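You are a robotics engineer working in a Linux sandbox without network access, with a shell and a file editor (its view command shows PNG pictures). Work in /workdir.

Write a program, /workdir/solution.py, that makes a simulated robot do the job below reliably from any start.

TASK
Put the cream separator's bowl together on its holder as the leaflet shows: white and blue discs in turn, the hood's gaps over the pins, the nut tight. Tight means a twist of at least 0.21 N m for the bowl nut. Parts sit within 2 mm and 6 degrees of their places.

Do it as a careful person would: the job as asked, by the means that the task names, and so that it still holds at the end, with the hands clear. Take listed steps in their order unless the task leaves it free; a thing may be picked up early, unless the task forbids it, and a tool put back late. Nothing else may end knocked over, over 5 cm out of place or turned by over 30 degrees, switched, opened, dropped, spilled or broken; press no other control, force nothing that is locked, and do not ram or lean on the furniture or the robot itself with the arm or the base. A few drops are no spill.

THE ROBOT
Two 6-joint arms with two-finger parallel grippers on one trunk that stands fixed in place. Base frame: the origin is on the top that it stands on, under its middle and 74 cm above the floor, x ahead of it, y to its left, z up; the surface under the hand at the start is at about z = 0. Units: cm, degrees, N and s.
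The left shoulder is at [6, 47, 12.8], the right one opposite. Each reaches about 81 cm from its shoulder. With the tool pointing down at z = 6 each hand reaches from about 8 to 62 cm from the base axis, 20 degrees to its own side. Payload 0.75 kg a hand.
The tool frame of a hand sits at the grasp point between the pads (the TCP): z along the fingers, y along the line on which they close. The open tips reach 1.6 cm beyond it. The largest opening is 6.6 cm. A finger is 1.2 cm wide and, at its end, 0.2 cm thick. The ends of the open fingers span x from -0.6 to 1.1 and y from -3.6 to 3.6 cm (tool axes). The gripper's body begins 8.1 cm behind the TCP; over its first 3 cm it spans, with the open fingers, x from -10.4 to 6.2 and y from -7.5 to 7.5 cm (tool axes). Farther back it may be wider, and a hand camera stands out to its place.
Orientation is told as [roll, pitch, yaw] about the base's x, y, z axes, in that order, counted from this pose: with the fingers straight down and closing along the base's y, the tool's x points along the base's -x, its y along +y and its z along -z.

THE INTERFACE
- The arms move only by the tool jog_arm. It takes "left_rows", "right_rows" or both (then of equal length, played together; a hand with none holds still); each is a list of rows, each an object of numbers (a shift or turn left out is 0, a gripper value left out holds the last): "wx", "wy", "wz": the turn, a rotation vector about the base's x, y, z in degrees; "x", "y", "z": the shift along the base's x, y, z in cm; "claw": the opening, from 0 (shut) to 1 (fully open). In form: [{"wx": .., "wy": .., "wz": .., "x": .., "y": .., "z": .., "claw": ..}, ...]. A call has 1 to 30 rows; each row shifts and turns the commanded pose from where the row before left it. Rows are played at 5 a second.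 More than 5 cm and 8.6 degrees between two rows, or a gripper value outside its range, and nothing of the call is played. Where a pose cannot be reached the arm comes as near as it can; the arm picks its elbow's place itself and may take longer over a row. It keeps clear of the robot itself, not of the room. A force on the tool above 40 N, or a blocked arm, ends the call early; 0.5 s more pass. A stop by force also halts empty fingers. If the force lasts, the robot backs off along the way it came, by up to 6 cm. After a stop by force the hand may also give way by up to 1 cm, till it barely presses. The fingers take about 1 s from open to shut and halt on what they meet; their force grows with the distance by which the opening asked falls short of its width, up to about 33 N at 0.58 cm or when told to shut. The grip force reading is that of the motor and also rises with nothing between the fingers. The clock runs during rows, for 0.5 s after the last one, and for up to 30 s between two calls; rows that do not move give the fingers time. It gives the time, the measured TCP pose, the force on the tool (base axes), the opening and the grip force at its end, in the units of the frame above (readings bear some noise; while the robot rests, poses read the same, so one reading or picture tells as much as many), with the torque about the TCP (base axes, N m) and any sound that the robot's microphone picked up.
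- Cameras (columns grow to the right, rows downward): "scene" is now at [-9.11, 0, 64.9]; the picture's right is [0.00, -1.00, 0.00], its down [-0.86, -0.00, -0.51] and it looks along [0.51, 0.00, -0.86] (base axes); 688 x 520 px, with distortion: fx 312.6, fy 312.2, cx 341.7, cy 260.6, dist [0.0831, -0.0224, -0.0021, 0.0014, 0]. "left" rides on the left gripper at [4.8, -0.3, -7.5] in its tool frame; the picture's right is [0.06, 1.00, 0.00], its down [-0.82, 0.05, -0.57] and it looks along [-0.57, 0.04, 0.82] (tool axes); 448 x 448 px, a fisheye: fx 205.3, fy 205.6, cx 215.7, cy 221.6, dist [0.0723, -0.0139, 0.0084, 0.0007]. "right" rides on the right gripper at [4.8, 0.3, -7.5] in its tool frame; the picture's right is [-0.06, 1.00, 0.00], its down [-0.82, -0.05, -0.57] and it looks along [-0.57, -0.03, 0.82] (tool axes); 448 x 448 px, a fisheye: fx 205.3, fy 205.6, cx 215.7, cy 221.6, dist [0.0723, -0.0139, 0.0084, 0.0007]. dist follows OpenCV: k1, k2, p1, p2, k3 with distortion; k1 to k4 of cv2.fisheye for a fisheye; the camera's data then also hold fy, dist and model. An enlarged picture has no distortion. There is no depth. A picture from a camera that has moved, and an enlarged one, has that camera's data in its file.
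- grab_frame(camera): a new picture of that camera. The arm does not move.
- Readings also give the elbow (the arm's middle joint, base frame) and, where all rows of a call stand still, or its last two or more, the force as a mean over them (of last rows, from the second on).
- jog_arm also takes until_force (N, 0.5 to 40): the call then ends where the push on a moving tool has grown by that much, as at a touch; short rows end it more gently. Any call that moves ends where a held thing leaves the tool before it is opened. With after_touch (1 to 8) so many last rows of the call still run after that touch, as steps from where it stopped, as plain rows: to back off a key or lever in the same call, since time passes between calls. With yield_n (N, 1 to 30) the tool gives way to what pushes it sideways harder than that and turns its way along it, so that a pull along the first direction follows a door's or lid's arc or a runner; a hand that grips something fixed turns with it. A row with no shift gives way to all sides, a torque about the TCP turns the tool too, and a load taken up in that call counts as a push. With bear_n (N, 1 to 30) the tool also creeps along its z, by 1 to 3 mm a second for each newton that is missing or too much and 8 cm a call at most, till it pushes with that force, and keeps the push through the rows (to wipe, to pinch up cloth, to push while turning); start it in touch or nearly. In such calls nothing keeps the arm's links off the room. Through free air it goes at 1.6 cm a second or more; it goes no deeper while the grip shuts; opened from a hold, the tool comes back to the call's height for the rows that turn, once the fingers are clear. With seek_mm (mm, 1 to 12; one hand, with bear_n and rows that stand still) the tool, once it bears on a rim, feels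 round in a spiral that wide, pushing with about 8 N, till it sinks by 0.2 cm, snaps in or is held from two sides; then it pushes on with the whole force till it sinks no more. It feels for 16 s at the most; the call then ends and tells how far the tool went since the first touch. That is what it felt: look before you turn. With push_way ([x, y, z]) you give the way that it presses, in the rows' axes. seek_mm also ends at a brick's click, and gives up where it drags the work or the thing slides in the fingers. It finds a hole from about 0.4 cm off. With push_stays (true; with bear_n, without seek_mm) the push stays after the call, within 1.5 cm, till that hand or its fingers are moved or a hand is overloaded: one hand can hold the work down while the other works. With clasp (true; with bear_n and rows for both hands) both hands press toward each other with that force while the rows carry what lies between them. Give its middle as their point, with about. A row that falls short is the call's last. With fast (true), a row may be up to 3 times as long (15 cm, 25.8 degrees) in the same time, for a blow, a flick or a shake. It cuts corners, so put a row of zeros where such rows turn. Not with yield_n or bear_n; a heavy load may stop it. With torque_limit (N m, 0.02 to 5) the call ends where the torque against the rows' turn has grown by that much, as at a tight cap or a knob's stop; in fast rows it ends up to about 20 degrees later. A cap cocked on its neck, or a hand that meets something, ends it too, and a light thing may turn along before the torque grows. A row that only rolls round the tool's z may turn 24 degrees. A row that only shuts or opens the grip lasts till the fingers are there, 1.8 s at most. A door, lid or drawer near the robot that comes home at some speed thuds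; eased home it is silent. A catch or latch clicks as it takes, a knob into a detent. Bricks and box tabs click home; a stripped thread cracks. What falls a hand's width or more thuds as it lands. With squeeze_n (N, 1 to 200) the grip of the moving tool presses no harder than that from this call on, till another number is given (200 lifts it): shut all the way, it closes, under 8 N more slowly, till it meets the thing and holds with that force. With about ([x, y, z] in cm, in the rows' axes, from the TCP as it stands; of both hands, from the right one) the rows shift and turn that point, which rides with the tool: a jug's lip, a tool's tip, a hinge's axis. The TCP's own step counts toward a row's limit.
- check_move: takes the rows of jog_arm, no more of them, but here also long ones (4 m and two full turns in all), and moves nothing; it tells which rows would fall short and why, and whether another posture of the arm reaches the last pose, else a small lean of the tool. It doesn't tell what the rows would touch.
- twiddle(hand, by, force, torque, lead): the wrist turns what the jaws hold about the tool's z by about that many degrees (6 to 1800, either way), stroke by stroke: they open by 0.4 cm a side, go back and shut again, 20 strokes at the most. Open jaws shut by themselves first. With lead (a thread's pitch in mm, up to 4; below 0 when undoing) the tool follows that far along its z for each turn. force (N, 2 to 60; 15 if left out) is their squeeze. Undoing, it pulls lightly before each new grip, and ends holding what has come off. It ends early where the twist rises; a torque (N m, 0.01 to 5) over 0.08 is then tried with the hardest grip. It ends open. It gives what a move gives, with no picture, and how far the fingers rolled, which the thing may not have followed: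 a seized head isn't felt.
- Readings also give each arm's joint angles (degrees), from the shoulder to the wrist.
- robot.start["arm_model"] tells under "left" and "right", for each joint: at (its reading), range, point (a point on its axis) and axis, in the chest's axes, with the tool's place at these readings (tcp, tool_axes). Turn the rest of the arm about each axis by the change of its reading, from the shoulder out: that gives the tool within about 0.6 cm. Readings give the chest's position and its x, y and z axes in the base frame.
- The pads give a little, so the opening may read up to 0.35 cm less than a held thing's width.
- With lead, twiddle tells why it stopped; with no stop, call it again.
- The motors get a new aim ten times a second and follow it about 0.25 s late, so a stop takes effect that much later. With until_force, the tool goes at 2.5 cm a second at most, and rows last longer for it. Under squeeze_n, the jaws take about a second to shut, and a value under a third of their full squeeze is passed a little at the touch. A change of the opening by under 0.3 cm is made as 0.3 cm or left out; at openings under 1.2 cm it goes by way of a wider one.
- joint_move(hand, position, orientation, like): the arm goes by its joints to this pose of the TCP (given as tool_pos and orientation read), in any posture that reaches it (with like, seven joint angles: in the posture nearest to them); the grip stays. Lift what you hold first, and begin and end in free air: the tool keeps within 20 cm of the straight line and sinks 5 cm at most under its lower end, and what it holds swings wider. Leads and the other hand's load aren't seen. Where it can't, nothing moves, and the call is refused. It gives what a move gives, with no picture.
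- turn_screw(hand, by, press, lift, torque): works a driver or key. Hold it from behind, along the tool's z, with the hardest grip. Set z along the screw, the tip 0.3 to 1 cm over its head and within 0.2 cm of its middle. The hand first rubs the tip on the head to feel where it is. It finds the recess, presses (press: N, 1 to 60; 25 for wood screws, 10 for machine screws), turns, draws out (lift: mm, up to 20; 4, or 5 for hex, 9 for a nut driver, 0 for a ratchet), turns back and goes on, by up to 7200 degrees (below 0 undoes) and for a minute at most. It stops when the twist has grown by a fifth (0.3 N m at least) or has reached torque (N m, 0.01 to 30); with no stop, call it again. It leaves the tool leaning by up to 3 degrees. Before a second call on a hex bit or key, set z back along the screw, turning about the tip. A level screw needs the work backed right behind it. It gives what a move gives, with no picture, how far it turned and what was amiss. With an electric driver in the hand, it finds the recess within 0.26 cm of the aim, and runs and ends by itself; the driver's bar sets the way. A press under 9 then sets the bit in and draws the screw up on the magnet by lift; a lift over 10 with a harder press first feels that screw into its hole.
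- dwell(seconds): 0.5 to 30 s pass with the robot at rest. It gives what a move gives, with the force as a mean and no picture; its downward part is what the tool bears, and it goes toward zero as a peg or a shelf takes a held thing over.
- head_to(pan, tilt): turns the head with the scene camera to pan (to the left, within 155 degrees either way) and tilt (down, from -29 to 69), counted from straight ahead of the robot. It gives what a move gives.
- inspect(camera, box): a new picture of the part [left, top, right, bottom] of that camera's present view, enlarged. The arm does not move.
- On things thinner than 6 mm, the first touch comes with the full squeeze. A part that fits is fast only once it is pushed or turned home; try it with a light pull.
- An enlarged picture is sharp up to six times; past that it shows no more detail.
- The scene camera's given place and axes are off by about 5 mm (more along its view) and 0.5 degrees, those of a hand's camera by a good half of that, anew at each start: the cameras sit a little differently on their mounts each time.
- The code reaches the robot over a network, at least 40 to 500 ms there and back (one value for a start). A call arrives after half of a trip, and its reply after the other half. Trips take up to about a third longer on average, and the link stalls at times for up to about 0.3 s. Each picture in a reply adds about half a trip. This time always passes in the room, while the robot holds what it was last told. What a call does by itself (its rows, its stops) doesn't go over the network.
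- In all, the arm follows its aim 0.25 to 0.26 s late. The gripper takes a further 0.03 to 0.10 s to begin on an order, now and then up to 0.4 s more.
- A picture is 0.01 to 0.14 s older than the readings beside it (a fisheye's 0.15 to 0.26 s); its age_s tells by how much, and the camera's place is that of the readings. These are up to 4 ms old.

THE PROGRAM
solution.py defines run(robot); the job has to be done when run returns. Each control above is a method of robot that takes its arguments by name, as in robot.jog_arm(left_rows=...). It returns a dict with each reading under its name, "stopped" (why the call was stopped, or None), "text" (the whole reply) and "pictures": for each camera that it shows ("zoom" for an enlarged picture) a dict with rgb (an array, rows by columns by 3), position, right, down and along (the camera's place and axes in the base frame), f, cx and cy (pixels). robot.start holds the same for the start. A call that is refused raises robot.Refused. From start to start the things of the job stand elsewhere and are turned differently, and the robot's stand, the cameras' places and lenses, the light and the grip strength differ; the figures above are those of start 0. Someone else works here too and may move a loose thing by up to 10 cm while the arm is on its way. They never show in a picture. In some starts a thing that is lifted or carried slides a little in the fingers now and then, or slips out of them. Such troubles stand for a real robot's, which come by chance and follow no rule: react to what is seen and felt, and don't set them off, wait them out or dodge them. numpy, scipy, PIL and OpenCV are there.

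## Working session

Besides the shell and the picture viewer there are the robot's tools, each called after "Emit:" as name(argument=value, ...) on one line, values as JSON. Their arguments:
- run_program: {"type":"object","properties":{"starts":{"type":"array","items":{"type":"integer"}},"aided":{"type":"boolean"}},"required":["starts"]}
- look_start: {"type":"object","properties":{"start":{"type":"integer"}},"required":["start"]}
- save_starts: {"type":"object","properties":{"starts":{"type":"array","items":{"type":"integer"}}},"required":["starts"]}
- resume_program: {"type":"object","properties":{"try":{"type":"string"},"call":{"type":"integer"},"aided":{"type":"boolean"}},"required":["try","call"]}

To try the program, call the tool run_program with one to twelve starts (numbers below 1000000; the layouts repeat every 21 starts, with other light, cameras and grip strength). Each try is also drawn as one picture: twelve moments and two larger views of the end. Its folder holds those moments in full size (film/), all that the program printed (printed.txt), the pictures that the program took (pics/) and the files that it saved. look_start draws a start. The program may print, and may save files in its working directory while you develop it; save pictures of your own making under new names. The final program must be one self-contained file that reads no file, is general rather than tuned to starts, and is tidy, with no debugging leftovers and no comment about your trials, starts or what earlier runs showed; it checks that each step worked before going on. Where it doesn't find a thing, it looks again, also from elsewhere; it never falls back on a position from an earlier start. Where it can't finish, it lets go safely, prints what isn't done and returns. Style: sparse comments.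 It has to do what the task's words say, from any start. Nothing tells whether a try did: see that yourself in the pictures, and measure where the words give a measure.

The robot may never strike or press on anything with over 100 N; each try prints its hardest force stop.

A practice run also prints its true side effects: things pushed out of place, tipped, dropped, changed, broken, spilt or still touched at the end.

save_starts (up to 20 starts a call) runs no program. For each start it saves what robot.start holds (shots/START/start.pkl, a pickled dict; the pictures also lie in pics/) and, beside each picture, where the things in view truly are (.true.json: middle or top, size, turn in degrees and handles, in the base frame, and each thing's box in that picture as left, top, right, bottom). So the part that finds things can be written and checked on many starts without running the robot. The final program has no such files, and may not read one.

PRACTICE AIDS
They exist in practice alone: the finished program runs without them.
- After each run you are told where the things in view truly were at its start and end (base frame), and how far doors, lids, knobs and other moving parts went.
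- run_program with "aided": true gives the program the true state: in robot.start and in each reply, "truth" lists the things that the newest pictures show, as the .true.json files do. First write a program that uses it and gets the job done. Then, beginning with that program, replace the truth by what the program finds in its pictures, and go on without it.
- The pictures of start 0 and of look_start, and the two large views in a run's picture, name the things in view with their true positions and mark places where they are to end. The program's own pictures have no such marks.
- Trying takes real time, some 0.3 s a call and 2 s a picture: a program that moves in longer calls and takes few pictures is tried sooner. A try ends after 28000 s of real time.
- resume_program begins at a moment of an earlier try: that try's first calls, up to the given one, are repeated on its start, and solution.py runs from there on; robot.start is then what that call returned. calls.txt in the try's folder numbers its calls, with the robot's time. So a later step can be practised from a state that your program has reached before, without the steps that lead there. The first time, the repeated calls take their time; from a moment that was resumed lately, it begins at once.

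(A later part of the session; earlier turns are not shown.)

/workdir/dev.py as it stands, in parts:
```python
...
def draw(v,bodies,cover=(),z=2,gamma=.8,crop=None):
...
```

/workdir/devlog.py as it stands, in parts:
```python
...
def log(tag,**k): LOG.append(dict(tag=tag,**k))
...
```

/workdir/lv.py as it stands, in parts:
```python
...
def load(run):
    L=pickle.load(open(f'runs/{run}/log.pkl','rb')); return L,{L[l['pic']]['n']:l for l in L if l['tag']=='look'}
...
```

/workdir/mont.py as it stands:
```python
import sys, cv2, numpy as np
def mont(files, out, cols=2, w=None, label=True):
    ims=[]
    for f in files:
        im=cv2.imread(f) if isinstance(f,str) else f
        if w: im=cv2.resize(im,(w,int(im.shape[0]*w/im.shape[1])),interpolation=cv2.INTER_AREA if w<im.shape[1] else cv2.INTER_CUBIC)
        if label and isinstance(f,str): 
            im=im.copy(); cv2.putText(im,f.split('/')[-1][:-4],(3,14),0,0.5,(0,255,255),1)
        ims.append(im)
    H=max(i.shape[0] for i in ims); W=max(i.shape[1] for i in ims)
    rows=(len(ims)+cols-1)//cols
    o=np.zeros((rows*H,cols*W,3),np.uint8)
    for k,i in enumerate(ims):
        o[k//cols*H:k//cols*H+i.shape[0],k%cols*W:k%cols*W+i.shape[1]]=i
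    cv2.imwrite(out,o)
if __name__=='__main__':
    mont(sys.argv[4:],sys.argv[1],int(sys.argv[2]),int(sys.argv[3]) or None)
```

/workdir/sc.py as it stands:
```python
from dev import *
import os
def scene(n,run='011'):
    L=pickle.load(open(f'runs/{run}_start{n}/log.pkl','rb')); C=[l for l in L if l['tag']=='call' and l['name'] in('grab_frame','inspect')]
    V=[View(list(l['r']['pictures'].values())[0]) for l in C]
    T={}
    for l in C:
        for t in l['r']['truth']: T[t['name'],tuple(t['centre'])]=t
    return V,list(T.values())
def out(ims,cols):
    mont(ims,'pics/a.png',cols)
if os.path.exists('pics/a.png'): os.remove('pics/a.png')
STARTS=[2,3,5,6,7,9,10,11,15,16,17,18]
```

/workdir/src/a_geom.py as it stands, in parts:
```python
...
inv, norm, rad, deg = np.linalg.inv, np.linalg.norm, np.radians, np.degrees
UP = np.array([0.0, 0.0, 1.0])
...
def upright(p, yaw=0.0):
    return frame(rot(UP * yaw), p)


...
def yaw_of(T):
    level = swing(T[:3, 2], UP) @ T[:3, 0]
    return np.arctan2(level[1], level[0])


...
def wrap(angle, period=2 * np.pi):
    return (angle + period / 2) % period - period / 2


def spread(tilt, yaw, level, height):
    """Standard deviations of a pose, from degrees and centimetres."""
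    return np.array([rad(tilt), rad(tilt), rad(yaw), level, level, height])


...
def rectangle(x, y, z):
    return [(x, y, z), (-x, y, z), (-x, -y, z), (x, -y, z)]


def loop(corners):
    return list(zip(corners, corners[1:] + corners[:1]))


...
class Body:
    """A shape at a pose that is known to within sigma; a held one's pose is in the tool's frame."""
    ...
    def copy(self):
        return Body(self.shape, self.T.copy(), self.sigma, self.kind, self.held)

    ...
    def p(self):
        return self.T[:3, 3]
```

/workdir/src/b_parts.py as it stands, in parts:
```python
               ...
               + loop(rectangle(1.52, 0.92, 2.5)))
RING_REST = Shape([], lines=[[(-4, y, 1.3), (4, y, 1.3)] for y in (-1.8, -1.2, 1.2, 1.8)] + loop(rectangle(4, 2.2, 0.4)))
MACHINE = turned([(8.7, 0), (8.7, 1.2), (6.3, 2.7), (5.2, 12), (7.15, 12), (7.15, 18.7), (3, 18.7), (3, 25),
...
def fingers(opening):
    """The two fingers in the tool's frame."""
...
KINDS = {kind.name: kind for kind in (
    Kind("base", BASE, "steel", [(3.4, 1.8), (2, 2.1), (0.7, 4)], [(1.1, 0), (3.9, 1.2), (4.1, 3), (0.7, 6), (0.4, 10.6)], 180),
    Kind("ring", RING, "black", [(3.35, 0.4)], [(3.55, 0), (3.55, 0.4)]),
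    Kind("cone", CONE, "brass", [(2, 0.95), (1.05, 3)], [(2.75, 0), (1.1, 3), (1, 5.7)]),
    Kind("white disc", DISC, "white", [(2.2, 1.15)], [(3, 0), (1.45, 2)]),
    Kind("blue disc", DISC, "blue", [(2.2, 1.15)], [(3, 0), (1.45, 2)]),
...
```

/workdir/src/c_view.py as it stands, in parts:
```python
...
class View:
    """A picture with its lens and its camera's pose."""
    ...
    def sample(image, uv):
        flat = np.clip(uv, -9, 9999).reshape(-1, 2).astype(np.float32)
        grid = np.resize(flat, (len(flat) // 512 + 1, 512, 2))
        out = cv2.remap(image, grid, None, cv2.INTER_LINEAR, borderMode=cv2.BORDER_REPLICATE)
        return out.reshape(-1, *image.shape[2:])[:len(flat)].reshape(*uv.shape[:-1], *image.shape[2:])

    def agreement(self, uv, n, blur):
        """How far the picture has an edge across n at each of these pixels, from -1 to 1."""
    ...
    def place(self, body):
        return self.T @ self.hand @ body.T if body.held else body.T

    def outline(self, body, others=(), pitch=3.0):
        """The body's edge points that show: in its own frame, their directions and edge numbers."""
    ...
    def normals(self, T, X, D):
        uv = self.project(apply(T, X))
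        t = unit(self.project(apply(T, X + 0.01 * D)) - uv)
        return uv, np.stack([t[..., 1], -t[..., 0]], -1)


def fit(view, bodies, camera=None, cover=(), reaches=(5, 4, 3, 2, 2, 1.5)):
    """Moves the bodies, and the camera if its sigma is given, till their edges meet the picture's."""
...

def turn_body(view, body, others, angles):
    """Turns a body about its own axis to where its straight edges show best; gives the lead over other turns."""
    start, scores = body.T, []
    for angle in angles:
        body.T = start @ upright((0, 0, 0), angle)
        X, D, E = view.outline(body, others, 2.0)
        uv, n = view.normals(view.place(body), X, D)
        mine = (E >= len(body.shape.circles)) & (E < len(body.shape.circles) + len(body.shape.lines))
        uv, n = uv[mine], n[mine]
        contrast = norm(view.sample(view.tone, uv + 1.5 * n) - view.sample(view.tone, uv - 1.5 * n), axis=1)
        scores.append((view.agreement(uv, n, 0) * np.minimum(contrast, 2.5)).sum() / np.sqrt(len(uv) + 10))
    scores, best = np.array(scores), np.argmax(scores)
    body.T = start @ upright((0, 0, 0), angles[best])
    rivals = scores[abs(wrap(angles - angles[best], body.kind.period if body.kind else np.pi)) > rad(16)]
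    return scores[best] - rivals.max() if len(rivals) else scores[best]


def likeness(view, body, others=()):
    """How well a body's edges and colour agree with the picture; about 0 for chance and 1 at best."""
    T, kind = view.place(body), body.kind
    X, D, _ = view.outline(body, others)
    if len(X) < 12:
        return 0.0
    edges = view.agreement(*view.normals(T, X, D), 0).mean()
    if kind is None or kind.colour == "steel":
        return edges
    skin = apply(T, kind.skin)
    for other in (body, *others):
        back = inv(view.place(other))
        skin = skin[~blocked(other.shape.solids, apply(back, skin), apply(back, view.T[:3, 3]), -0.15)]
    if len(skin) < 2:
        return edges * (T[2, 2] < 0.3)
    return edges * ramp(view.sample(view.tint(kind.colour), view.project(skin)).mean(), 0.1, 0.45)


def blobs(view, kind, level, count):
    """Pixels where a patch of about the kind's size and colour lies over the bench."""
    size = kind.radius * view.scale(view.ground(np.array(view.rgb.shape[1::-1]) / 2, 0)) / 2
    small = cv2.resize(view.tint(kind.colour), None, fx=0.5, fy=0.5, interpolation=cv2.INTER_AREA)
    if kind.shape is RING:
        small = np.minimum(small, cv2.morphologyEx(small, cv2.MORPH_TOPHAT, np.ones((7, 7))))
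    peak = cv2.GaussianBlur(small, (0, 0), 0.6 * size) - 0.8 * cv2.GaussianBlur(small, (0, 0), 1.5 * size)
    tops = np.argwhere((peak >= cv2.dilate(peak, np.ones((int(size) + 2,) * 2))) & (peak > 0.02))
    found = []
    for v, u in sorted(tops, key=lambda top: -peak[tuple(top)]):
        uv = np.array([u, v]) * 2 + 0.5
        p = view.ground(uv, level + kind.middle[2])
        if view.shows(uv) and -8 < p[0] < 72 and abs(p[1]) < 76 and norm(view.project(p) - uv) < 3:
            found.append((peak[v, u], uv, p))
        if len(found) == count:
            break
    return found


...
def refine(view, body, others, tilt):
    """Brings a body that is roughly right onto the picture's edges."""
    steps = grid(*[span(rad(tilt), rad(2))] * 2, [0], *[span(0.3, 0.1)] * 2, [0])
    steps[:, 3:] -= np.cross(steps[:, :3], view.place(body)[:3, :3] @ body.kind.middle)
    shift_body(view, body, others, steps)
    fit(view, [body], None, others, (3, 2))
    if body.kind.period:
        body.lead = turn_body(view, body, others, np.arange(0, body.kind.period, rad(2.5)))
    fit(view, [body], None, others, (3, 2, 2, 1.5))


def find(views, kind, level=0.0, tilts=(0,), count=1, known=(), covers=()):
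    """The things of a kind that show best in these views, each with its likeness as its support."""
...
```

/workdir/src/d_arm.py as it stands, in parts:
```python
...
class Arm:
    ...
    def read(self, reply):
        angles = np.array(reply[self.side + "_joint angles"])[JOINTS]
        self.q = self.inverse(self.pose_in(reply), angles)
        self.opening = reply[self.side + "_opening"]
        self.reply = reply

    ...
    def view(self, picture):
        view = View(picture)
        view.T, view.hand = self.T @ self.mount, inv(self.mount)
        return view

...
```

```bash
cd /workdir; python3 - <<'E'
s=open('src/c_view.py').read()
s=s.replace('''        small = np.minimum(small, cv2.morphologyEx(small, cv2.MORPH_TOPHAT, np.ones((7, 7))))
    peak = cv2.GaussianBlur(small, (0, 0), 0.6 * size) - 0.8 * cv2.GaussianBlur(small, (0, 0), 1.5 * size)
''','''        wide = cv2.morphologyEx(small, cv2.MORPH_OPEN, np.ones((int(size / 3) + 3,) * 2))
        peak = cv2.GaussianBlur(small - cv2.dilate(wide, np.ones((5, 5))), (0, 0), 0.8 * size)
    else:
        peak = cv2.GaussianBlur(small, (0, 0), 0.6 * size) - 0.8 * cv2.GaussianBlur(small, (0, 0), 1.5 * size)
''')
s=s.replace('''        mine = (E >= len(body.shape.circles)) & (E < len(body.shape.circles) + len(body.shape.lines))
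        uv, n = uv[mine], n[mine]
''','''        mine = (E >= len(body.shape.circles)) & (E < len(body.shape.circles) + len(body.shape.lines))
        alike = (norm(uv[mine, None] - uv[~mine], axis=2) < 3.5) & (abs(n[mine] @ n[~mine].T) > 0.8)
        uv, n = uv[mine][~alike.any(1)], n[mine][~alike.any(1)]
''')
open('src/c_view.py','w').write(s)
E
export OMP_NUM_THREADS=1; python3 t10.py base > /tmp/o1 & python3 t10.py ring > /tmp/o2; wait; paste /tmp/o1 /tmp/o2
cat > t11.py <<'E'
from sc import *
ims=[]
for k,n in (('base',6),('base',11),('base',16),('hood',2),('hood',5),('hood',15),('ring',15),('ring',3)):
    V,T=scene(n); t=[t for t in T if k in t['name']][0]
    F=find(V[1:7],KINDS[k],1.3*(k=='ring'),(0,11,22) if k!='ring' else (0,),2); b=min(F,key=lambda b:norm(b.p[:2]-t['centre'][:2])); v=b.view; B=[b]
    if k=='ring':
        r=Body(RING_REST,upright([*b.p[:2],0]),spread(0,3,.2,0)); print(turn_body(v,r,[],rad(np.arange(0,180,2.))),deg(yaw_of(r.T)),t['yaw']); B=[r]
    ims.append(draw(v,B,z=3,crop=(b.p+UP*2,170)))
out(ims,4)
E
python3 t11.py
```

```text
base	ring
 2 2.7s | 0.74 e0.3 t13/12 y-0 L2.2 | 0.36 e32.5	 2 0.5s | 0.76 e0.3 t0/0 | 0.19 e47.4
 3 2.4s | 0.75 e1.0 t0/0 y-0 L3.3 | 0.35 e68.9	 3 0.5s | 0.83 e1.4 t0/0 | 0.41 e42.7
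 5 2.3s | 0.58 e0.7 t1/0 y0 L2.2 | 0.38 e78.3	 5 0.5s | 0.78 e1.1 t0/0 | 0.31 e48.4
 6 2.3s | 0.69 e1.0 t0/0 y-0 L0.5 | 0.39 e40.0	 6 0.5s | 0.87 e1.2 t0/0 | 0.26 e57.7
 7 2.3s | 0.73 e0.2 t12/11 y-0 L4.6 | 0.40 e25.6	 7 0.5s | 0.84 e0.7 t0/0 | 0.32 e49.5
 9 2.3s | 0.74 e0.5 t0/0 y0 L5.1 | 0.37 e42.3	 9 0.4s | 0.83 e1.1 t1/0 | 0.13 e62.6
10 2.3s | 0.67 e0.8 t0/0 y-0 L1.7 | 0.36 e63.2	10 0.4s | 0.86 e0.2 t0/0 | 0.32 e53.9
11 2.2s | 0.70 e0.9 t22/22 y-61 L2.5 | 0.37 e69.1	11 0.5s | 0.82 e0.6 t0/0 | 0.32 e59.6
15 2.3s | 0.74 e0.2 t1/0 y-1 L3.6 | 0.39 e32.2	15 0.5s | 0.75 e1.5 t0/0 | 0.58 e25.7
16 2.3s | 0.70 e0.7 t1/0 y0 L1.4 | 0.39 e34.3	16 0.5s | 0.84 e0.8 t1/0 | 0.32 e26.8
17 2.3s | 0.67 e0.9 t0/0 y0 L3.3 | 0.38 e31.2	17 0.5s | 0.89 e0.9 t0/0 | 0.34 e28.0
18 2.4s | 0.62 e1.4 t1/0 y1 L4.0 | 0.40 e59.9	18 0.5s | 0.77 e1.1 t1/0 | 0.40 e59.2
5.804042121108491 78.0 -100.0
6.7396989196128985 62.0 -118.0
```

View /workdir/pics/a.png

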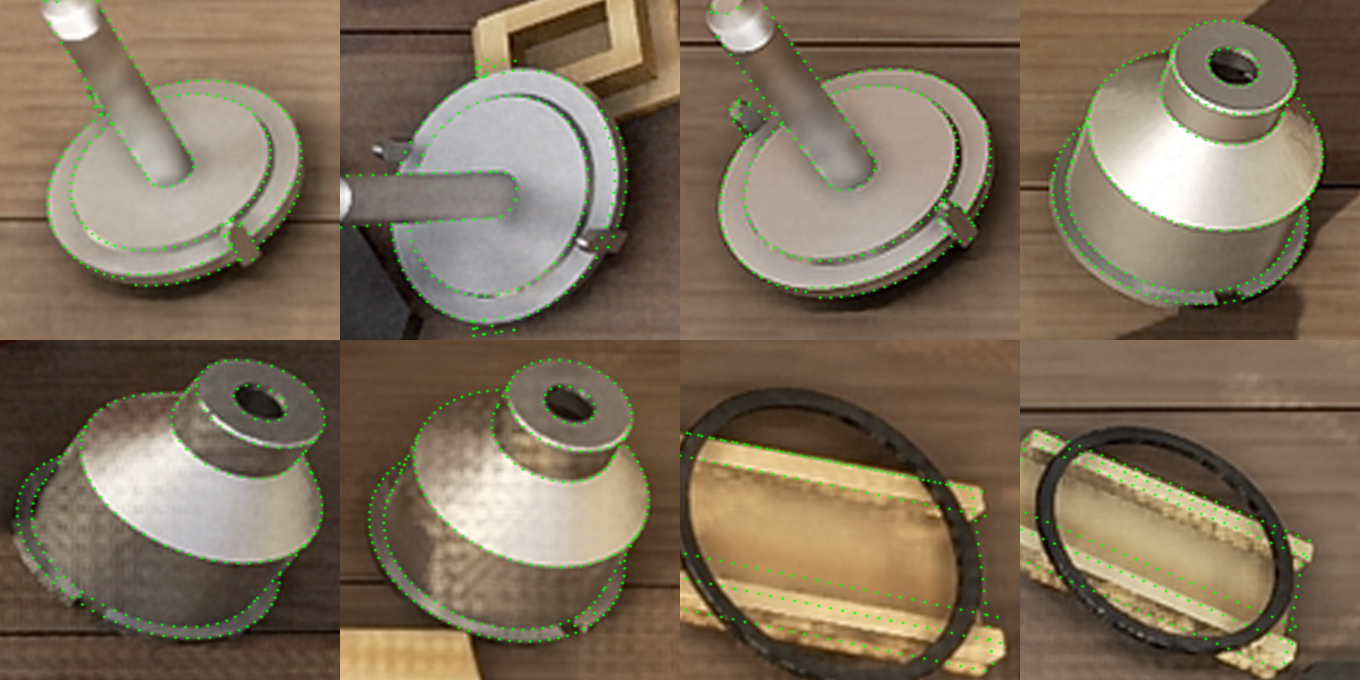

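```bash
cd /workdir; python3 - <<'E'
s=open('src/c_view.py').read()
a=s.index("def turn_body"); b=s.index("def likeness")
s=s[:a]+'''def turn_body(view, body, others, angles):
    """Turns a body about its own axis to where its straight edges show best; gives the lead over other turns."""
    start, scores, first = body.T, [], len(body.shape.circles)
    for angle in angles:
        body.T = start @ upright((0, 0, 0), angle)
        X, D, E = view.outline(body, others, 2.0)
        uv, n = view.normals(view.place(body), X, D)
        mine = (E >= first) & (E < first + len(body.shape.lines))
        mine[mine] = ~((norm(uv[mine, None] - uv[~mine], axis=2) < 3.5) & (abs(n[mine] @ n[~mine].T) > 0.8)).any(1)
        X, uv, n = X[mine], uv[mine], n[mine]
        contrast = norm(view.sample(view.tone, uv + 1.5 * n) - view.sample(view.tone, uv - 1.5 * n), axis=1)
        merit = view.agreement(uv, n, 0) * np.minimum(contrast, 1.5)
        sides = np.bincount(2 * (X[:, 0] > 0) + (X[:, 1] > 0), merit, 4).reshape(2, 2)
        scores.append((1.5 * sides.min(1).sum() + 0.25 * sides.sum()) / np.sqrt(len(uv) + 10))
    scores, best = np.array(scores), np.argmax(scores)
    body.T = start @ upright((0, 0, 0), angles[best])
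    rivals = scores[abs(wrap(angles - angles[best], body.kind.period if body.kind else np.pi)) > rad(9)]
    return scores[best] - rivals.max() if len(rivals) else scores[best]


'''+s[b:]
s=s.replace("np.arange(0, body.kind.period, rad(2.5))","np.arange(0, body.kind.period, rad(2))")
open('src/c_view.py','w').write(s)
s=open('src/b_parts.py').read()
s=s.replace("for y in (-1.8, -1.2, 1.2, 1.8)] + loop(rectangle(4, 2.2, 0.4)))","for y in (-2.2, -1.6, 1.6, 2.2)])")
open('src/b_parts.py','w').write(s)
E
export OMP_NUM_THREADS=1; python3 t10.py base > /tmp/o1 & python3 t10.py hood > /tmp/o2; wait; paste /tmp/o1 /tmp/o2
cat > t12.py <<'E'
from dev import *
K={'bowl base':'base','bowl hood':'hood','bowl nut':'nut'}
for run in ('009_start4','008_start0','008_start4','013_start0'):
    L=pickle.load(open(f'runs/{run}/log.pkl','rb'))
    for l in L:
        if l['tag']!='look' or not any(w in l['what'] for w in ('above','lifted','align zoom')): continue
        for n,T,h,*_ in l['bodies']:
            if n in K and (h or 'above' in l['what']) and n!='bowl nut':
                r=L[l['pic']]['r']; v=View(list(r['pictures'].values())[0]); v.T=l['cam'].copy(); v.hand=l['hand']; k=KINDS[K[n]]
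                b=Body(k.shape,T.copy(),spread(2,2,.2,.2),k,h); cov=[Body(fingers(l['opening'])[0],np.eye(4),held=True)]
                fit(v,[b],None,cov,(3,2)); lead=turn_body(v,b,cov,rad(np.arange(0,180,1.))); t=[t for t in r['truth'] if t['name']==n]
                print(run,L[l['pic']]['n'],l['what'],n,'%.0f lead %.1f like %.2f'%(deg(wrap(yaw_of(v.place(b))-rad(t[0]['yaw']),np.pi)),lead,likeness(v,b,cov)))
E
python3 t12.py
```

```text
base	hood
 2 2.8s | 0.74 e0.3 t12/12 y-0 L1.0 | 0.38 e32.5	 2 1.6s | 0.81 e0.2 t1/0 y-0 L0.4 | 0.45 e47.4
 3 2.6s | 0.75 e1.0 t0/0 y-0 L1.4 | 0.35 e68.9	 3 1.6s | 0.67 e0.8 t11/11 y1 L0.3 | 0.35 e46.7
 5 2.7s | 0.58 e0.7 t1/0 y0 L0.2 | 0.38 e78.3	 5 1.5s | 0.76 e0.7 t1/0 y-0 L0.1 | 0.36 e45.6
 6 2.7s | 0.65 e1.0 t0/0 y57 L0.2 | 0.39 e40.0	 6 1.6s | 0.80 e0.6 t0/0 y0 L0.4 | 0.38 e42.5
 7 2.4s | 0.73 e0.2 t12/11 y-0 L0.2 | 0.40 e25.6	 7 1.6s | 0.82 e1.0 t1/0 y0 L0.7 | 0.51 e64.2
 9 2.4s | 0.74 e0.5 t0/0 y0 L2.1 | 0.37 e42.3	 9 1.6s | 0.89 e1.2 t0/0 y0 L1.0 | 0.38 e17.9
10 2.4s | 0.67 e0.8 t0/0 y0 L1.1 | 0.38 e63.2	10 1.6s | 0.79 e1.0 t1/0 y0 L1.2 | 0.51 e49.8
11 2.4s | 0.70 e0.9 t22/22 y-61 L0.8 | 0.38 e69.1	11 1.5s | 0.77 e1.3 t0/0 y-2 L0.2 | 0.39 e96.9
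15 2.3s | 0.74 e0.2 t1/0 y-1 L2.2 | 0.39 e32.2	15 1.4s | 0.77 e2.0 t0/0 y-1 L0.3 | 0.38 e56.1
16 2.4s | 0.70 e0.7 t1/0 y0 L1.5 | 0.39 e34.3	16 1.4s | 0.76 e1.0 t14/14 y0 L0.2 | 0.41 e84.7
17 2.4s | 0.67 e0.9 t0/0 y0 L1.8 | 0.39 e31.3	17 1.4s | 0.75 e0.3 t1/0 y0 L0.7 | 0.33 e45.7
18 2.4s | 0.62 e1.4 t1/0 y1 L1.6 | 0.40 e59.9	18 1.4s | 0.77 e1.0 t1/0 y-0 L0.5 | 0.47 e56.1
009_start4 12 above bowl base -0 lead 0.5 like 0.71
009_start4 13 above zoom bowl base -0 lead 6.0 like 0.74
009_start4 20 lifted bowl base 1 lead 1.0 like 0.75
009_start4 21 lifted zoom bowl base 0 lead 1.8 like 0.68
009_start4 25 align zoom bowl base -0 lead 5.2 like 0.74
009_start4 378 above bowl hood -0 lead 1.2 like 0.88
009_start4 379 above zoom bowl hood 0 lead 2.7 like 0.92
009_start4 390 lifted bowl hood 0 lead 1.7 like 0.77
009_start4 391 lifted zoom bowl hood 1 lead 2.7 like 0.83
009_start4 395 align zoom bowl hood 1 lead 2.8 like 0.86
008_start0 14 above bowl base 1 lead 0.8 like 0.70
008_start0 15 above zoom bowl base -0 lead 6.6 like 0.79
008_start0 24 lifted bowl base 0 lead 1.1 like 0.75
008_start0 25 lifted zoom bowl base -0 lead 3.7 like 0.75
008_start0 40 align zoom bowl base 2 lead 2.4 like 0.61
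008_start0 70 above bowl base 1 lead 0.0 like 0.00
008_start4 12 above bowl base -0 lead 1.2 like 0.74
008_start4 13 above zoom bowl base -0 lead 5.3 like 0.71
008_start4 22 lifted bowl base 2 lead 1.4 like 0.69
008_start4 23 lifted zoom bowl base 0 lead 2.8 like 0.66
008_start4 38 align zoom bowl base 0 lead 5.1 like 0.73
008_start4 59 above bowl base 2 lead 0.0 like 0.00
008_start4 123 above bowl base 3 lead 0.0 like 0.00
008_start4 151 above bowl base -54 lead 0.1 like 0.71
008_start4 172 above bowl base 0 lead 0.1 like 0.47
008_start4 196 above bowl base 0 lead 0.4 like 0.44
008_start4 231 above bowl base -42 lead 0.8 like 0.33
008_start4 268 above bowl base -55 lead 1.4 like 0.33
008_start4 297 above bowl base 2 lead 0.2 like 0.26
008_start4 320 above bowl base 29 lead 0.6 like 0.34
008_start4 357 above bowl base 3 lead 0.0 like 0.00
008_start4 397 above bowl base 75 lead 1.3 like -0.02
013_start0 14 above bowl base 2 lead 0.3 like 0.69
013_start0 15 above zoom bowl base -0 lead 6.6 like 0.79
013_start0 24 lifted bowl base 1 lead 1.8 like 0.72
013_start0 25 lifted zoom bowl base -0 lead 3.7 like 0.76
013_start0 29 align zoom bowl base -0 lead 5.1 like 0.67
013_start0 389 above bowl hood -0 lead 1.1 like 0.86
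013_start0 390 above zoom bowl hood -1 lead 2.3 like 0.91
013_start0 398 lifted bowl hood -0 lead 1.2 like 0.85
013_start0 399 lifted zoom bowl hood -0 lead 2.4 like 0.86
013_start0 403 align zoom bowl hood 20 lead 0.1 like 0.51
```

```bash
cd /workdir && ls && wc -l src/*.py && cat src/a_geom.py src/b_parts.py
```

```text
dev.py
devlog.py
exp2.py
explib.py
fing.py
fing2.py
hy.py
kin.py
kin2.py
lv.py
m1.py
m2.py
m3.py
mont.py
pics
runs
sc.py
sh.py
shape.py
sheet.py
shots
solution.py
src
start0
t1.py
t10.py
t11.py
t12.py
t2.py
t3.py
t4.py
t5.py
t6.py
t7.py
t8.py
t9.py
vis0.py
x3.py
x4.py
x5.py
x6.py
  194 src/a_geom.py
   96 src/b_parts.py
  339 src/c_view.py
  211 src/d_arm.py
  840 total
"""Puts the cream separator's bowl together on its holder, guided by the cameras."""
import cv2
import numpy as np
from scipy.spatial import ConvexHull
from scipy.spatial.transform import Rotation

inv, norm, rad, deg = np.linalg.inv, np.linalg.norm, np.radians, np.degrees
UP = np.array([0.0, 0.0, 1.0])


# ---------------------------------------------------------------- geometry

def rot(vector):
    return cv2.Rodrigues(np.array(vector, float))[0]


def rotvec(R):
    return Rotation.from_matrix(R).as_rotvec()


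def frame(R=np.eye(3), p=(0, 0, 0)):
    T = np.eye(4)
    T[:3, :3], T[:3, 3] = R, p
    return T


def upright(p, yaw=0.0):
    return frame(rot(UP * yaw), p)


def apply(T, X):
    return X @ T[:3, :3].T + T[:3, 3]


def unit(v):
    return v / np.maximum(norm(v, axis=-1, keepdims=True), 1e-12)


def nudged(T, step):
    """T turned about its own origin by step[:3] and shifted by step[3:]."""
    return frame(rot(step[:3]) @ T[:3, :3], T[:3, 3] + step[3:])


def gap(A, B):
    """The step that takes B to A."""
    return np.r_[rotvec(A[:3, :3] @ B[:3, :3].T), A[:3, 3] - B[:3, 3]]


def swing(a, b):
    """The shortest turn from direction a to direction b."""
    axis = np.cross(a, b)
    return rot(unit(axis) * np.arctan2(norm(axis), a @ b))


def yaw_of(T):
    level = swing(T[:3, 2], UP) @ T[:3, 0]
    return np.arctan2(level[1], level[0])


def tilt_of(T):
    return deg(np.arccos(np.clip(T[2, 2], -1, 1)))


def wrap(angle, period=2 * np.pi):
    return (angle + period / 2) % period - period / 2


def spread(tilt, yaw, level, height):
    """Standard deviations of a pose, from degrees and centimetres."""
    return np.array([rad(tilt), rad(tilt), rad(yaw), level, level, height])


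# ------------------------------------------------------------------ shapes

class Lathe:
    """A solid of revolution, given by (radius, height) pairs from the bottom up."""

    def __init__(self, profile, at=(0, 0, 0)):
        self.at = np.array(at, float)
        bands = [(*a, *b) for a, b in zip(profile, profile[1:]) if b[1] > a[1]]
        self.r0, self.z0, self.r1, self.z1 = np.array(bands, float).T
        self.middle = self.at + UP * (self.z0[0] + self.z1[-1]) / 2
        self.reach = np.hypot(max(r for r, _ in profile), (self.z1[-1] - self.z0[0]) / 2)

    def blocks(self, X, eye, grow):
        X, d = (X - self.at)[:, None], (eye - X)[:, None]
        dz = np.where(abs(d[..., 2]) < 1e-6, 1e-6, d[..., 2])
        ta, tb = (self.z0 - X[..., 2]) / dz, (self.z1 - X[..., 2]) / dz
        lo, hi = np.maximum(np.minimum(ta, tb), 1e-4), np.minimum(np.maximum(ta, tb), 1)
        slope = (self.r1 - self.r0) / (self.z1 - self.z0)
        r, dr = self.r0 + grow + slope * (X[..., 2] - self.z0), slope * dz
        a = (d[..., :2] ** 2).sum(-1) - dr ** 2
        b = (X[..., :2] * d[..., :2]).sum(-1) - r * dr
        c = (X[..., :2] ** 2).sum(-1) - r ** 2
        nearest = np.clip(-b / np.where(a > 1e-9, a, 1e-9), lo, hi)
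        inside = np.min([(a * t + 2 * b) * t + c for t in (lo, hi, nearest)], axis=0) < 0
        return (inside & (hi > lo)).any(1)


class Hull:
    """The convex solid around some points."""

    def __init__(self, points):
        points = np.array(points, float)
        self.planes = np.unique(ConvexHull(points).equations.round(6), axis=0)
        self.middle = (points.min(0) + points.max(0)) / 2
        self.reach = norm(points - self.middle, axis=1).max()

    def blocks(self, X, eye, grow):
        height = X @ self.planes[:, :3].T + self.planes[:, 3] - grow
        rate = (eye - X) @ self.planes[:, :3].T
        t = -height / np.where(abs(rate) < 1e-9, 1e-9, rate)
        enter = np.where(rate <= -1e-9, t, 0).max(1)
        leave = np.where(rate > -1e-9, t, 1).min(1)
        return np.maximum(enter, 0) < np.minimum(leave, 1)


def blocked(solids, X, eye, grow):
    out = np.zeros(len(X), bool)
    way = unit(X - eye)
    for solid in solids:
        to = solid.middle - eye
        near = np.flatnonzero((to @ to - (way @ to) ** 2 < (solid.reach + 0.5) ** 2) & ~out)
        if len(near):
            out[near] = solid.blocks(X[near], eye, grow)
    return out


def rectangle(x, y, z):
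    return [(x, y, z), (-x, y, z), (-x, -y, z), (x, -y, z)]


def loop(corners):
    return list(zip(corners, corners[1:] + corners[:1]))


class Shape:
    """Solids, and the circles, flanks and lines on them that show as edges.

    A circle is (radius, height, wall, x, y); wall is the height of a thin band
    below it, negative where the band faces inward.
    """

    def __init__(self, solids, circles=(), flanks=(), lines=()):
        self.solids = list(solids)
        self.circles = [np.r_[c, 0, 0, 0][:5] for c in circles]
        self.flanks = list(flanks)
        self.lines = [np.array(line, float) for line in lines]

    def edges(self, eye, f, pitch=3.0):
        """Points on the edges that show from eye, some pixels apart, and their directions."""
        lines = list(self.lines)
        for (r0, z0), (r1, z1) in self.flanks:
            c = (r0 + (r1 - r0) / (z1 - z0) * (eye[2] - z0)) / max(norm(eye[:2]), 1e-6)
            if abs(c) < 0.97:
                for a in np.arctan2(eye[1], eye[0]) + np.array([1, -1]) * np.arccos(c):
                    u = np.array([np.cos(a), np.sin(a), 0])
                    lines.append(np.array([u * r0 + UP * z0, u * r1 + UP * z1]))
        X, D, E = [], [], []
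        for k, (r, z, wall, x, y) in enumerate(self.circles):
            n = int(np.clip(2 * np.pi * r * f / norm(eye - (x, y, z)) / pitch, 8, 90))
            a = np.arange(n) * 2 * np.pi / n
            out = np.c_[np.cos(a), np.sin(a), np.zeros(n)]
            top = r * out + (x, y, z)
            band = wall * f * (out * (eye - top)).sum(1) / ((eye - top) ** 2).sum(1)
            wide = band > 2.5
            top[(band > 0) & ~wide, 2] -= abs(wall) / 2
            X += [top, top[wide] - UP * abs(wall)]
            D.append(np.cross(UP, np.r_[out, out[wide]]))
            E.append(np.full(n + wide.sum(), k))
        for k, (a, b) in enumerate(lines, len(self.circles)):
            angle = np.arccos(min(unit(a - eye) @ unit(b - eye), 1))
            n = int(np.clip(angle * f / pitch, 1, 50))
            X.append(a + (np.arange(n)[:, None] + 0.75) / (n + 0.5) * (b - a))
            D.append(np.tile(unit(b - a), (n, 1)))
            E.append(np.full(n, k))
        X, D, E = np.vstack(X), np.vstack(D), np.concatenate(E)
        seen = ~blocked(self.solids, X, eye, -0.02)
        return X[seen], D[seen], E[seen]


class Body:
    """A shape at a pose that is known to within sigma; a held one's pose is in the tool's frame."""

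    def __init__(self, shape, T, sigma=np.zeros(6), kind=None, held=False):
        self.shape, self.T, self.sigma, self.kind, self.held = shape, T, sigma, kind, held
        self.support, self.seen = 0.0, 0

    def copy(self):
        return Body(self.shape, self.T.copy(), self.sigma, self.kind, self.held)

    @property
    def p(self):
        return self.T[:3, 3]


# The parts, each with its origin in the middle of its foot (cm).

def turned(profile, circles, flanks, solids=(), lines=()):
    sides = [(profile[k], profile[k + 1]) for k in flanks]
    return Shape([Lathe(profile), *solids], circles, sides, lines)


def both_ends(points):
    return [np.array(points, float) * (s, s, 1) for s in (1, -1)]


PIN = [(r, y, z) for r in (3.7, 4.11) for y, z in
       ((0.3, 1.2), (0.3, 2.64), (0.06, 3), (-0.06, 3), (-0.3, 2.64), (-0.3, 1.2))]
PIN_EDGES = ((0, 1), (1, 2), (3, 4), (4, 5), (6, 7), (7, 8), (9, 10), (10, 11), (1, 7), (2, 8), (3, 9), (4, 10), (6, 11))
PIN_LINES = [line for a, b in PIN_EDGES for line in both_ends([PIN[a], PIN[b]])]
GAP_LINES = [line for y in (0.45, -0.45) for line in both_ends([(3.55, y, 0.5), (3.98, y, 0.5)])]
HEXAGON = [(1.732 * np.cos(a), 1.732 * np.sin(a)) for a in rad(np.arange(30, 390, 60))]

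BASE = turned([(3.8, 1.2), (3.8, 1.8), (3.06, 1.8), (2.96, 2.1), (0.7, 2.1), (0.7, 10), (0.39, 10.6)],
              [(3.8, 1.8, 0.6), (3, 2.1, 0.3), (0.7, 2.1), (0.39, 10.6)], [4, 5],
              [Hull(p) for p in both_ends(PIN)], PIN_LINES)
RING = Shape([], [(3.55, 0.4, 0.4), (3.15, 0.4, -0.4)])
CONE = turned([(2.75, 0), (2.75, 0.07), (1.35, 1.7), (1.05, 1.7), (1.05, 5.2), (0.92, 5.7)],
              [(2.75, 0.07, 0.07), (1.35, 1.7), (0.75, 5.7)], [1, 3])
DISC = turned([(3, 0), (3, 0.25), (1.45, 2)], [(3, 0.25, 0.25), (1.1, 2)], [1])
TOP_DISC = turned([(3, 0), (3, 0.25), (1.4, 2), (1.4, 3.4)], [(3, 0.25, 0.25), (1.4, 3.4), (1.1, 3.4)], [1, 2])
HOOD = turned([(4.02, 0), (4.02, 0.5), (3.56, 0.5), (3.56, 3.77), (1.83, 5.77), (1.83, 7.2)],
              [(4.02, 0.5), (3.56, 0.5), (3.56, 3.77), (1.83, 5.77), (1.82, 7.2), (0.75, 7.2)], [2, 3, 4],
              lines=GAP_LINES)
NUT = Shape([Hull([(x, y, z) for x, y in HEXAGON for z in (0, 1.3)])], [(0.72, 1.3)],
            lines=[line for z in (0, 1.3) for line in loop([(x, y, z) for x, y in HEXAGON])])
HOLDER = Shape([Hull(rectangle(5.12, 3.52, 0) + rectangle(5.12, 3.52, 1.03)),
                Hull(rectangle(2.43, 1.82, 1) + rectangle(2.43, 1.82, 2.5))],
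               [(0.36, 1.22, 0, x, y) for x, y, _ in rectangle(4.12, 2.52, 0)],
               lines=loop(rectangle(5.12, 3.52, 1.03)) + loop(rectangle(2.43, 1.82, 2.5))
               + loop(rectangle(1.52, 0.92, 2.5)))
RING_REST = Shape([], lines=[[(-4, y, 1.3), (4, y, 1.3)] for y in (-2.2, -1.6, 1.6, 2.2)])
MACHINE = turned([(8.7, 0), (8.7, 1.2), (6.3, 2.7), (5.2, 12), (7.15, 12), (7.15, 18.7), (3, 18.7), (3, 25),
                  (9.45, 25), (11.55, 33.3)], [(8.7, 1.2, 1.2), (7.15, 18.7), (9.45, 25), (11.55, 33.3), (10.85, 33.3)], [8])
LEAFLET = Shape([], lines=loop([(21, 0, 0.5), (-21, 0, 0.5), (-21, 14.1, 26.5), (21, 14.1, 26.5)]))


def pegs(side):
    """Where the pegs stand on the board left (1) or right (-1) of the holder."""
    return np.array([(x, y, 2) for x in (-9.2, 0, 9.2) for y in (-4.6, 4.6) if (x, y) != (-side * 9.2, 4.6)])


def board(side):
    """A drying board with all its discs."""
    solids = [Hull(rectangle(13.79, 8.98, 0) + rectangle(13.79, 8.98, 0.97))]
    solids += [Lathe([(3, 0), (3, 0.25), (1.4, 2), (1.4, 3.4)], p) for p in pegs(side)]
    return Shape(solids, [(3, 2.25, 0.25, x, y) for x, y, _ in pegs(side)], lines=loop(rectangle(13.79, 8.98, 0.97)))


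def fingers(opening):
    """The two fingers in the tool's frame."""
    wedge = [(1.0, -0.1, 1.65), (-0.3, -0.1, 1.65), (1.0, 0.3, 1.65), (-2.7, 0.5, -5.3),
             (1.9, 0.5, -3.6), (2.05, 2.9, -3.6), (-2.7, 3, -5.3)]
    knuckle = [(x, y, z) for x in (-2.5, 2.5) for y in (0.55, 3.5) for z in (-3.6, -8)]
    tip = [[(0.75, 0, 1.6), (-0.22, 0, 1.6)], [(-0.22, 0, 1.6), (-2.32, 0.57, -4.07)],
           [(0.75, 0.2, 1.6), (1.49, 1.75, -2.07)]]

    def pair(points):
        return [(np.array(points) + (0, opening / 2, 0)) * (1, s, 1) for s in (1, -1)]
    return (Shape([Hull(p) for p in pair(wedge) + pair(knuckle)]),
            Shape([], lines=[line for ends in tip for line in pair(ends)]))


def rings(profile, count=12):
    a = np.arange(count) * 2 * np.pi / count
    return np.vstack([np.c_[r * np.cos(a), r * np.sin(a), np.full(count, z)] for r, z in profile])


class Kind:
    """What a thing looks like: its edges, its colour and where that shows, its bulk and its symmetry."""

    def __init__(self, name, shape, colour, skin, bulk, period=0):
        self.name, self.shape, self.colour, self.period = name, shape, colour, rad(period)
        self.skin, self.bulk = rings(skin), rings(bulk)
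        self.middle = self.skin.mean(0)
        self.radius, self.height = np.max(bulk, axis=0)


HOLDER_KIND = Kind("holder", HOLDER, "red", [(3, 1.03), (1.7, 2.5)], [(5.1, 0), (2.4, 2.5)], 180)
MACHINE_KIND = Kind("separator", MACHINE, "red", [(7.5, 2), (6, 6)], [(8.7, 0)])
KINDS = {kind.name: kind for kind in (
    Kind("base", BASE, "steel", [(3.4, 1.8), (2, 2.1), (0.7, 4)], [(1.1, 0), (3.9, 1.2), (4.1, 3), (0.7, 6), (0.4, 10.6)], 180),
    Kind("ring", RING, "black", [(3.35, 0.4)], [(3.55, 0), (3.55, 0.4)]),
    Kind("cone", CONE, "brass", [(2, 0.95), (1.05, 3)], [(2.75, 0), (1.1, 3), (1, 5.7)]),
    Kind("white disc", DISC, "white", [(2.2, 1.15)], [(3, 0), (1.45, 2)]),
    Kind("blue disc", DISC, "blue", [(2.2, 1.15)], [(3, 0), (1.45, 2)]),
    Kind("top disc", TOP_DISC, "red", [(2.2, 1.15), (1.4, 2.7)], [(3, 0), (1.4, 3.4)]),
    Kind("hood", HOOD, "steel", [(3.56, 2), (2.7, 4.8), (1.3, 7.2)], [(4, 0), (3.56, 3.8), (1.83, 7.2)], 180),
    Kind("nut", NUT, "brass", [(1.15, 1.3)], [(1.7, 0), (1.7, 1.3)], 60))}
```

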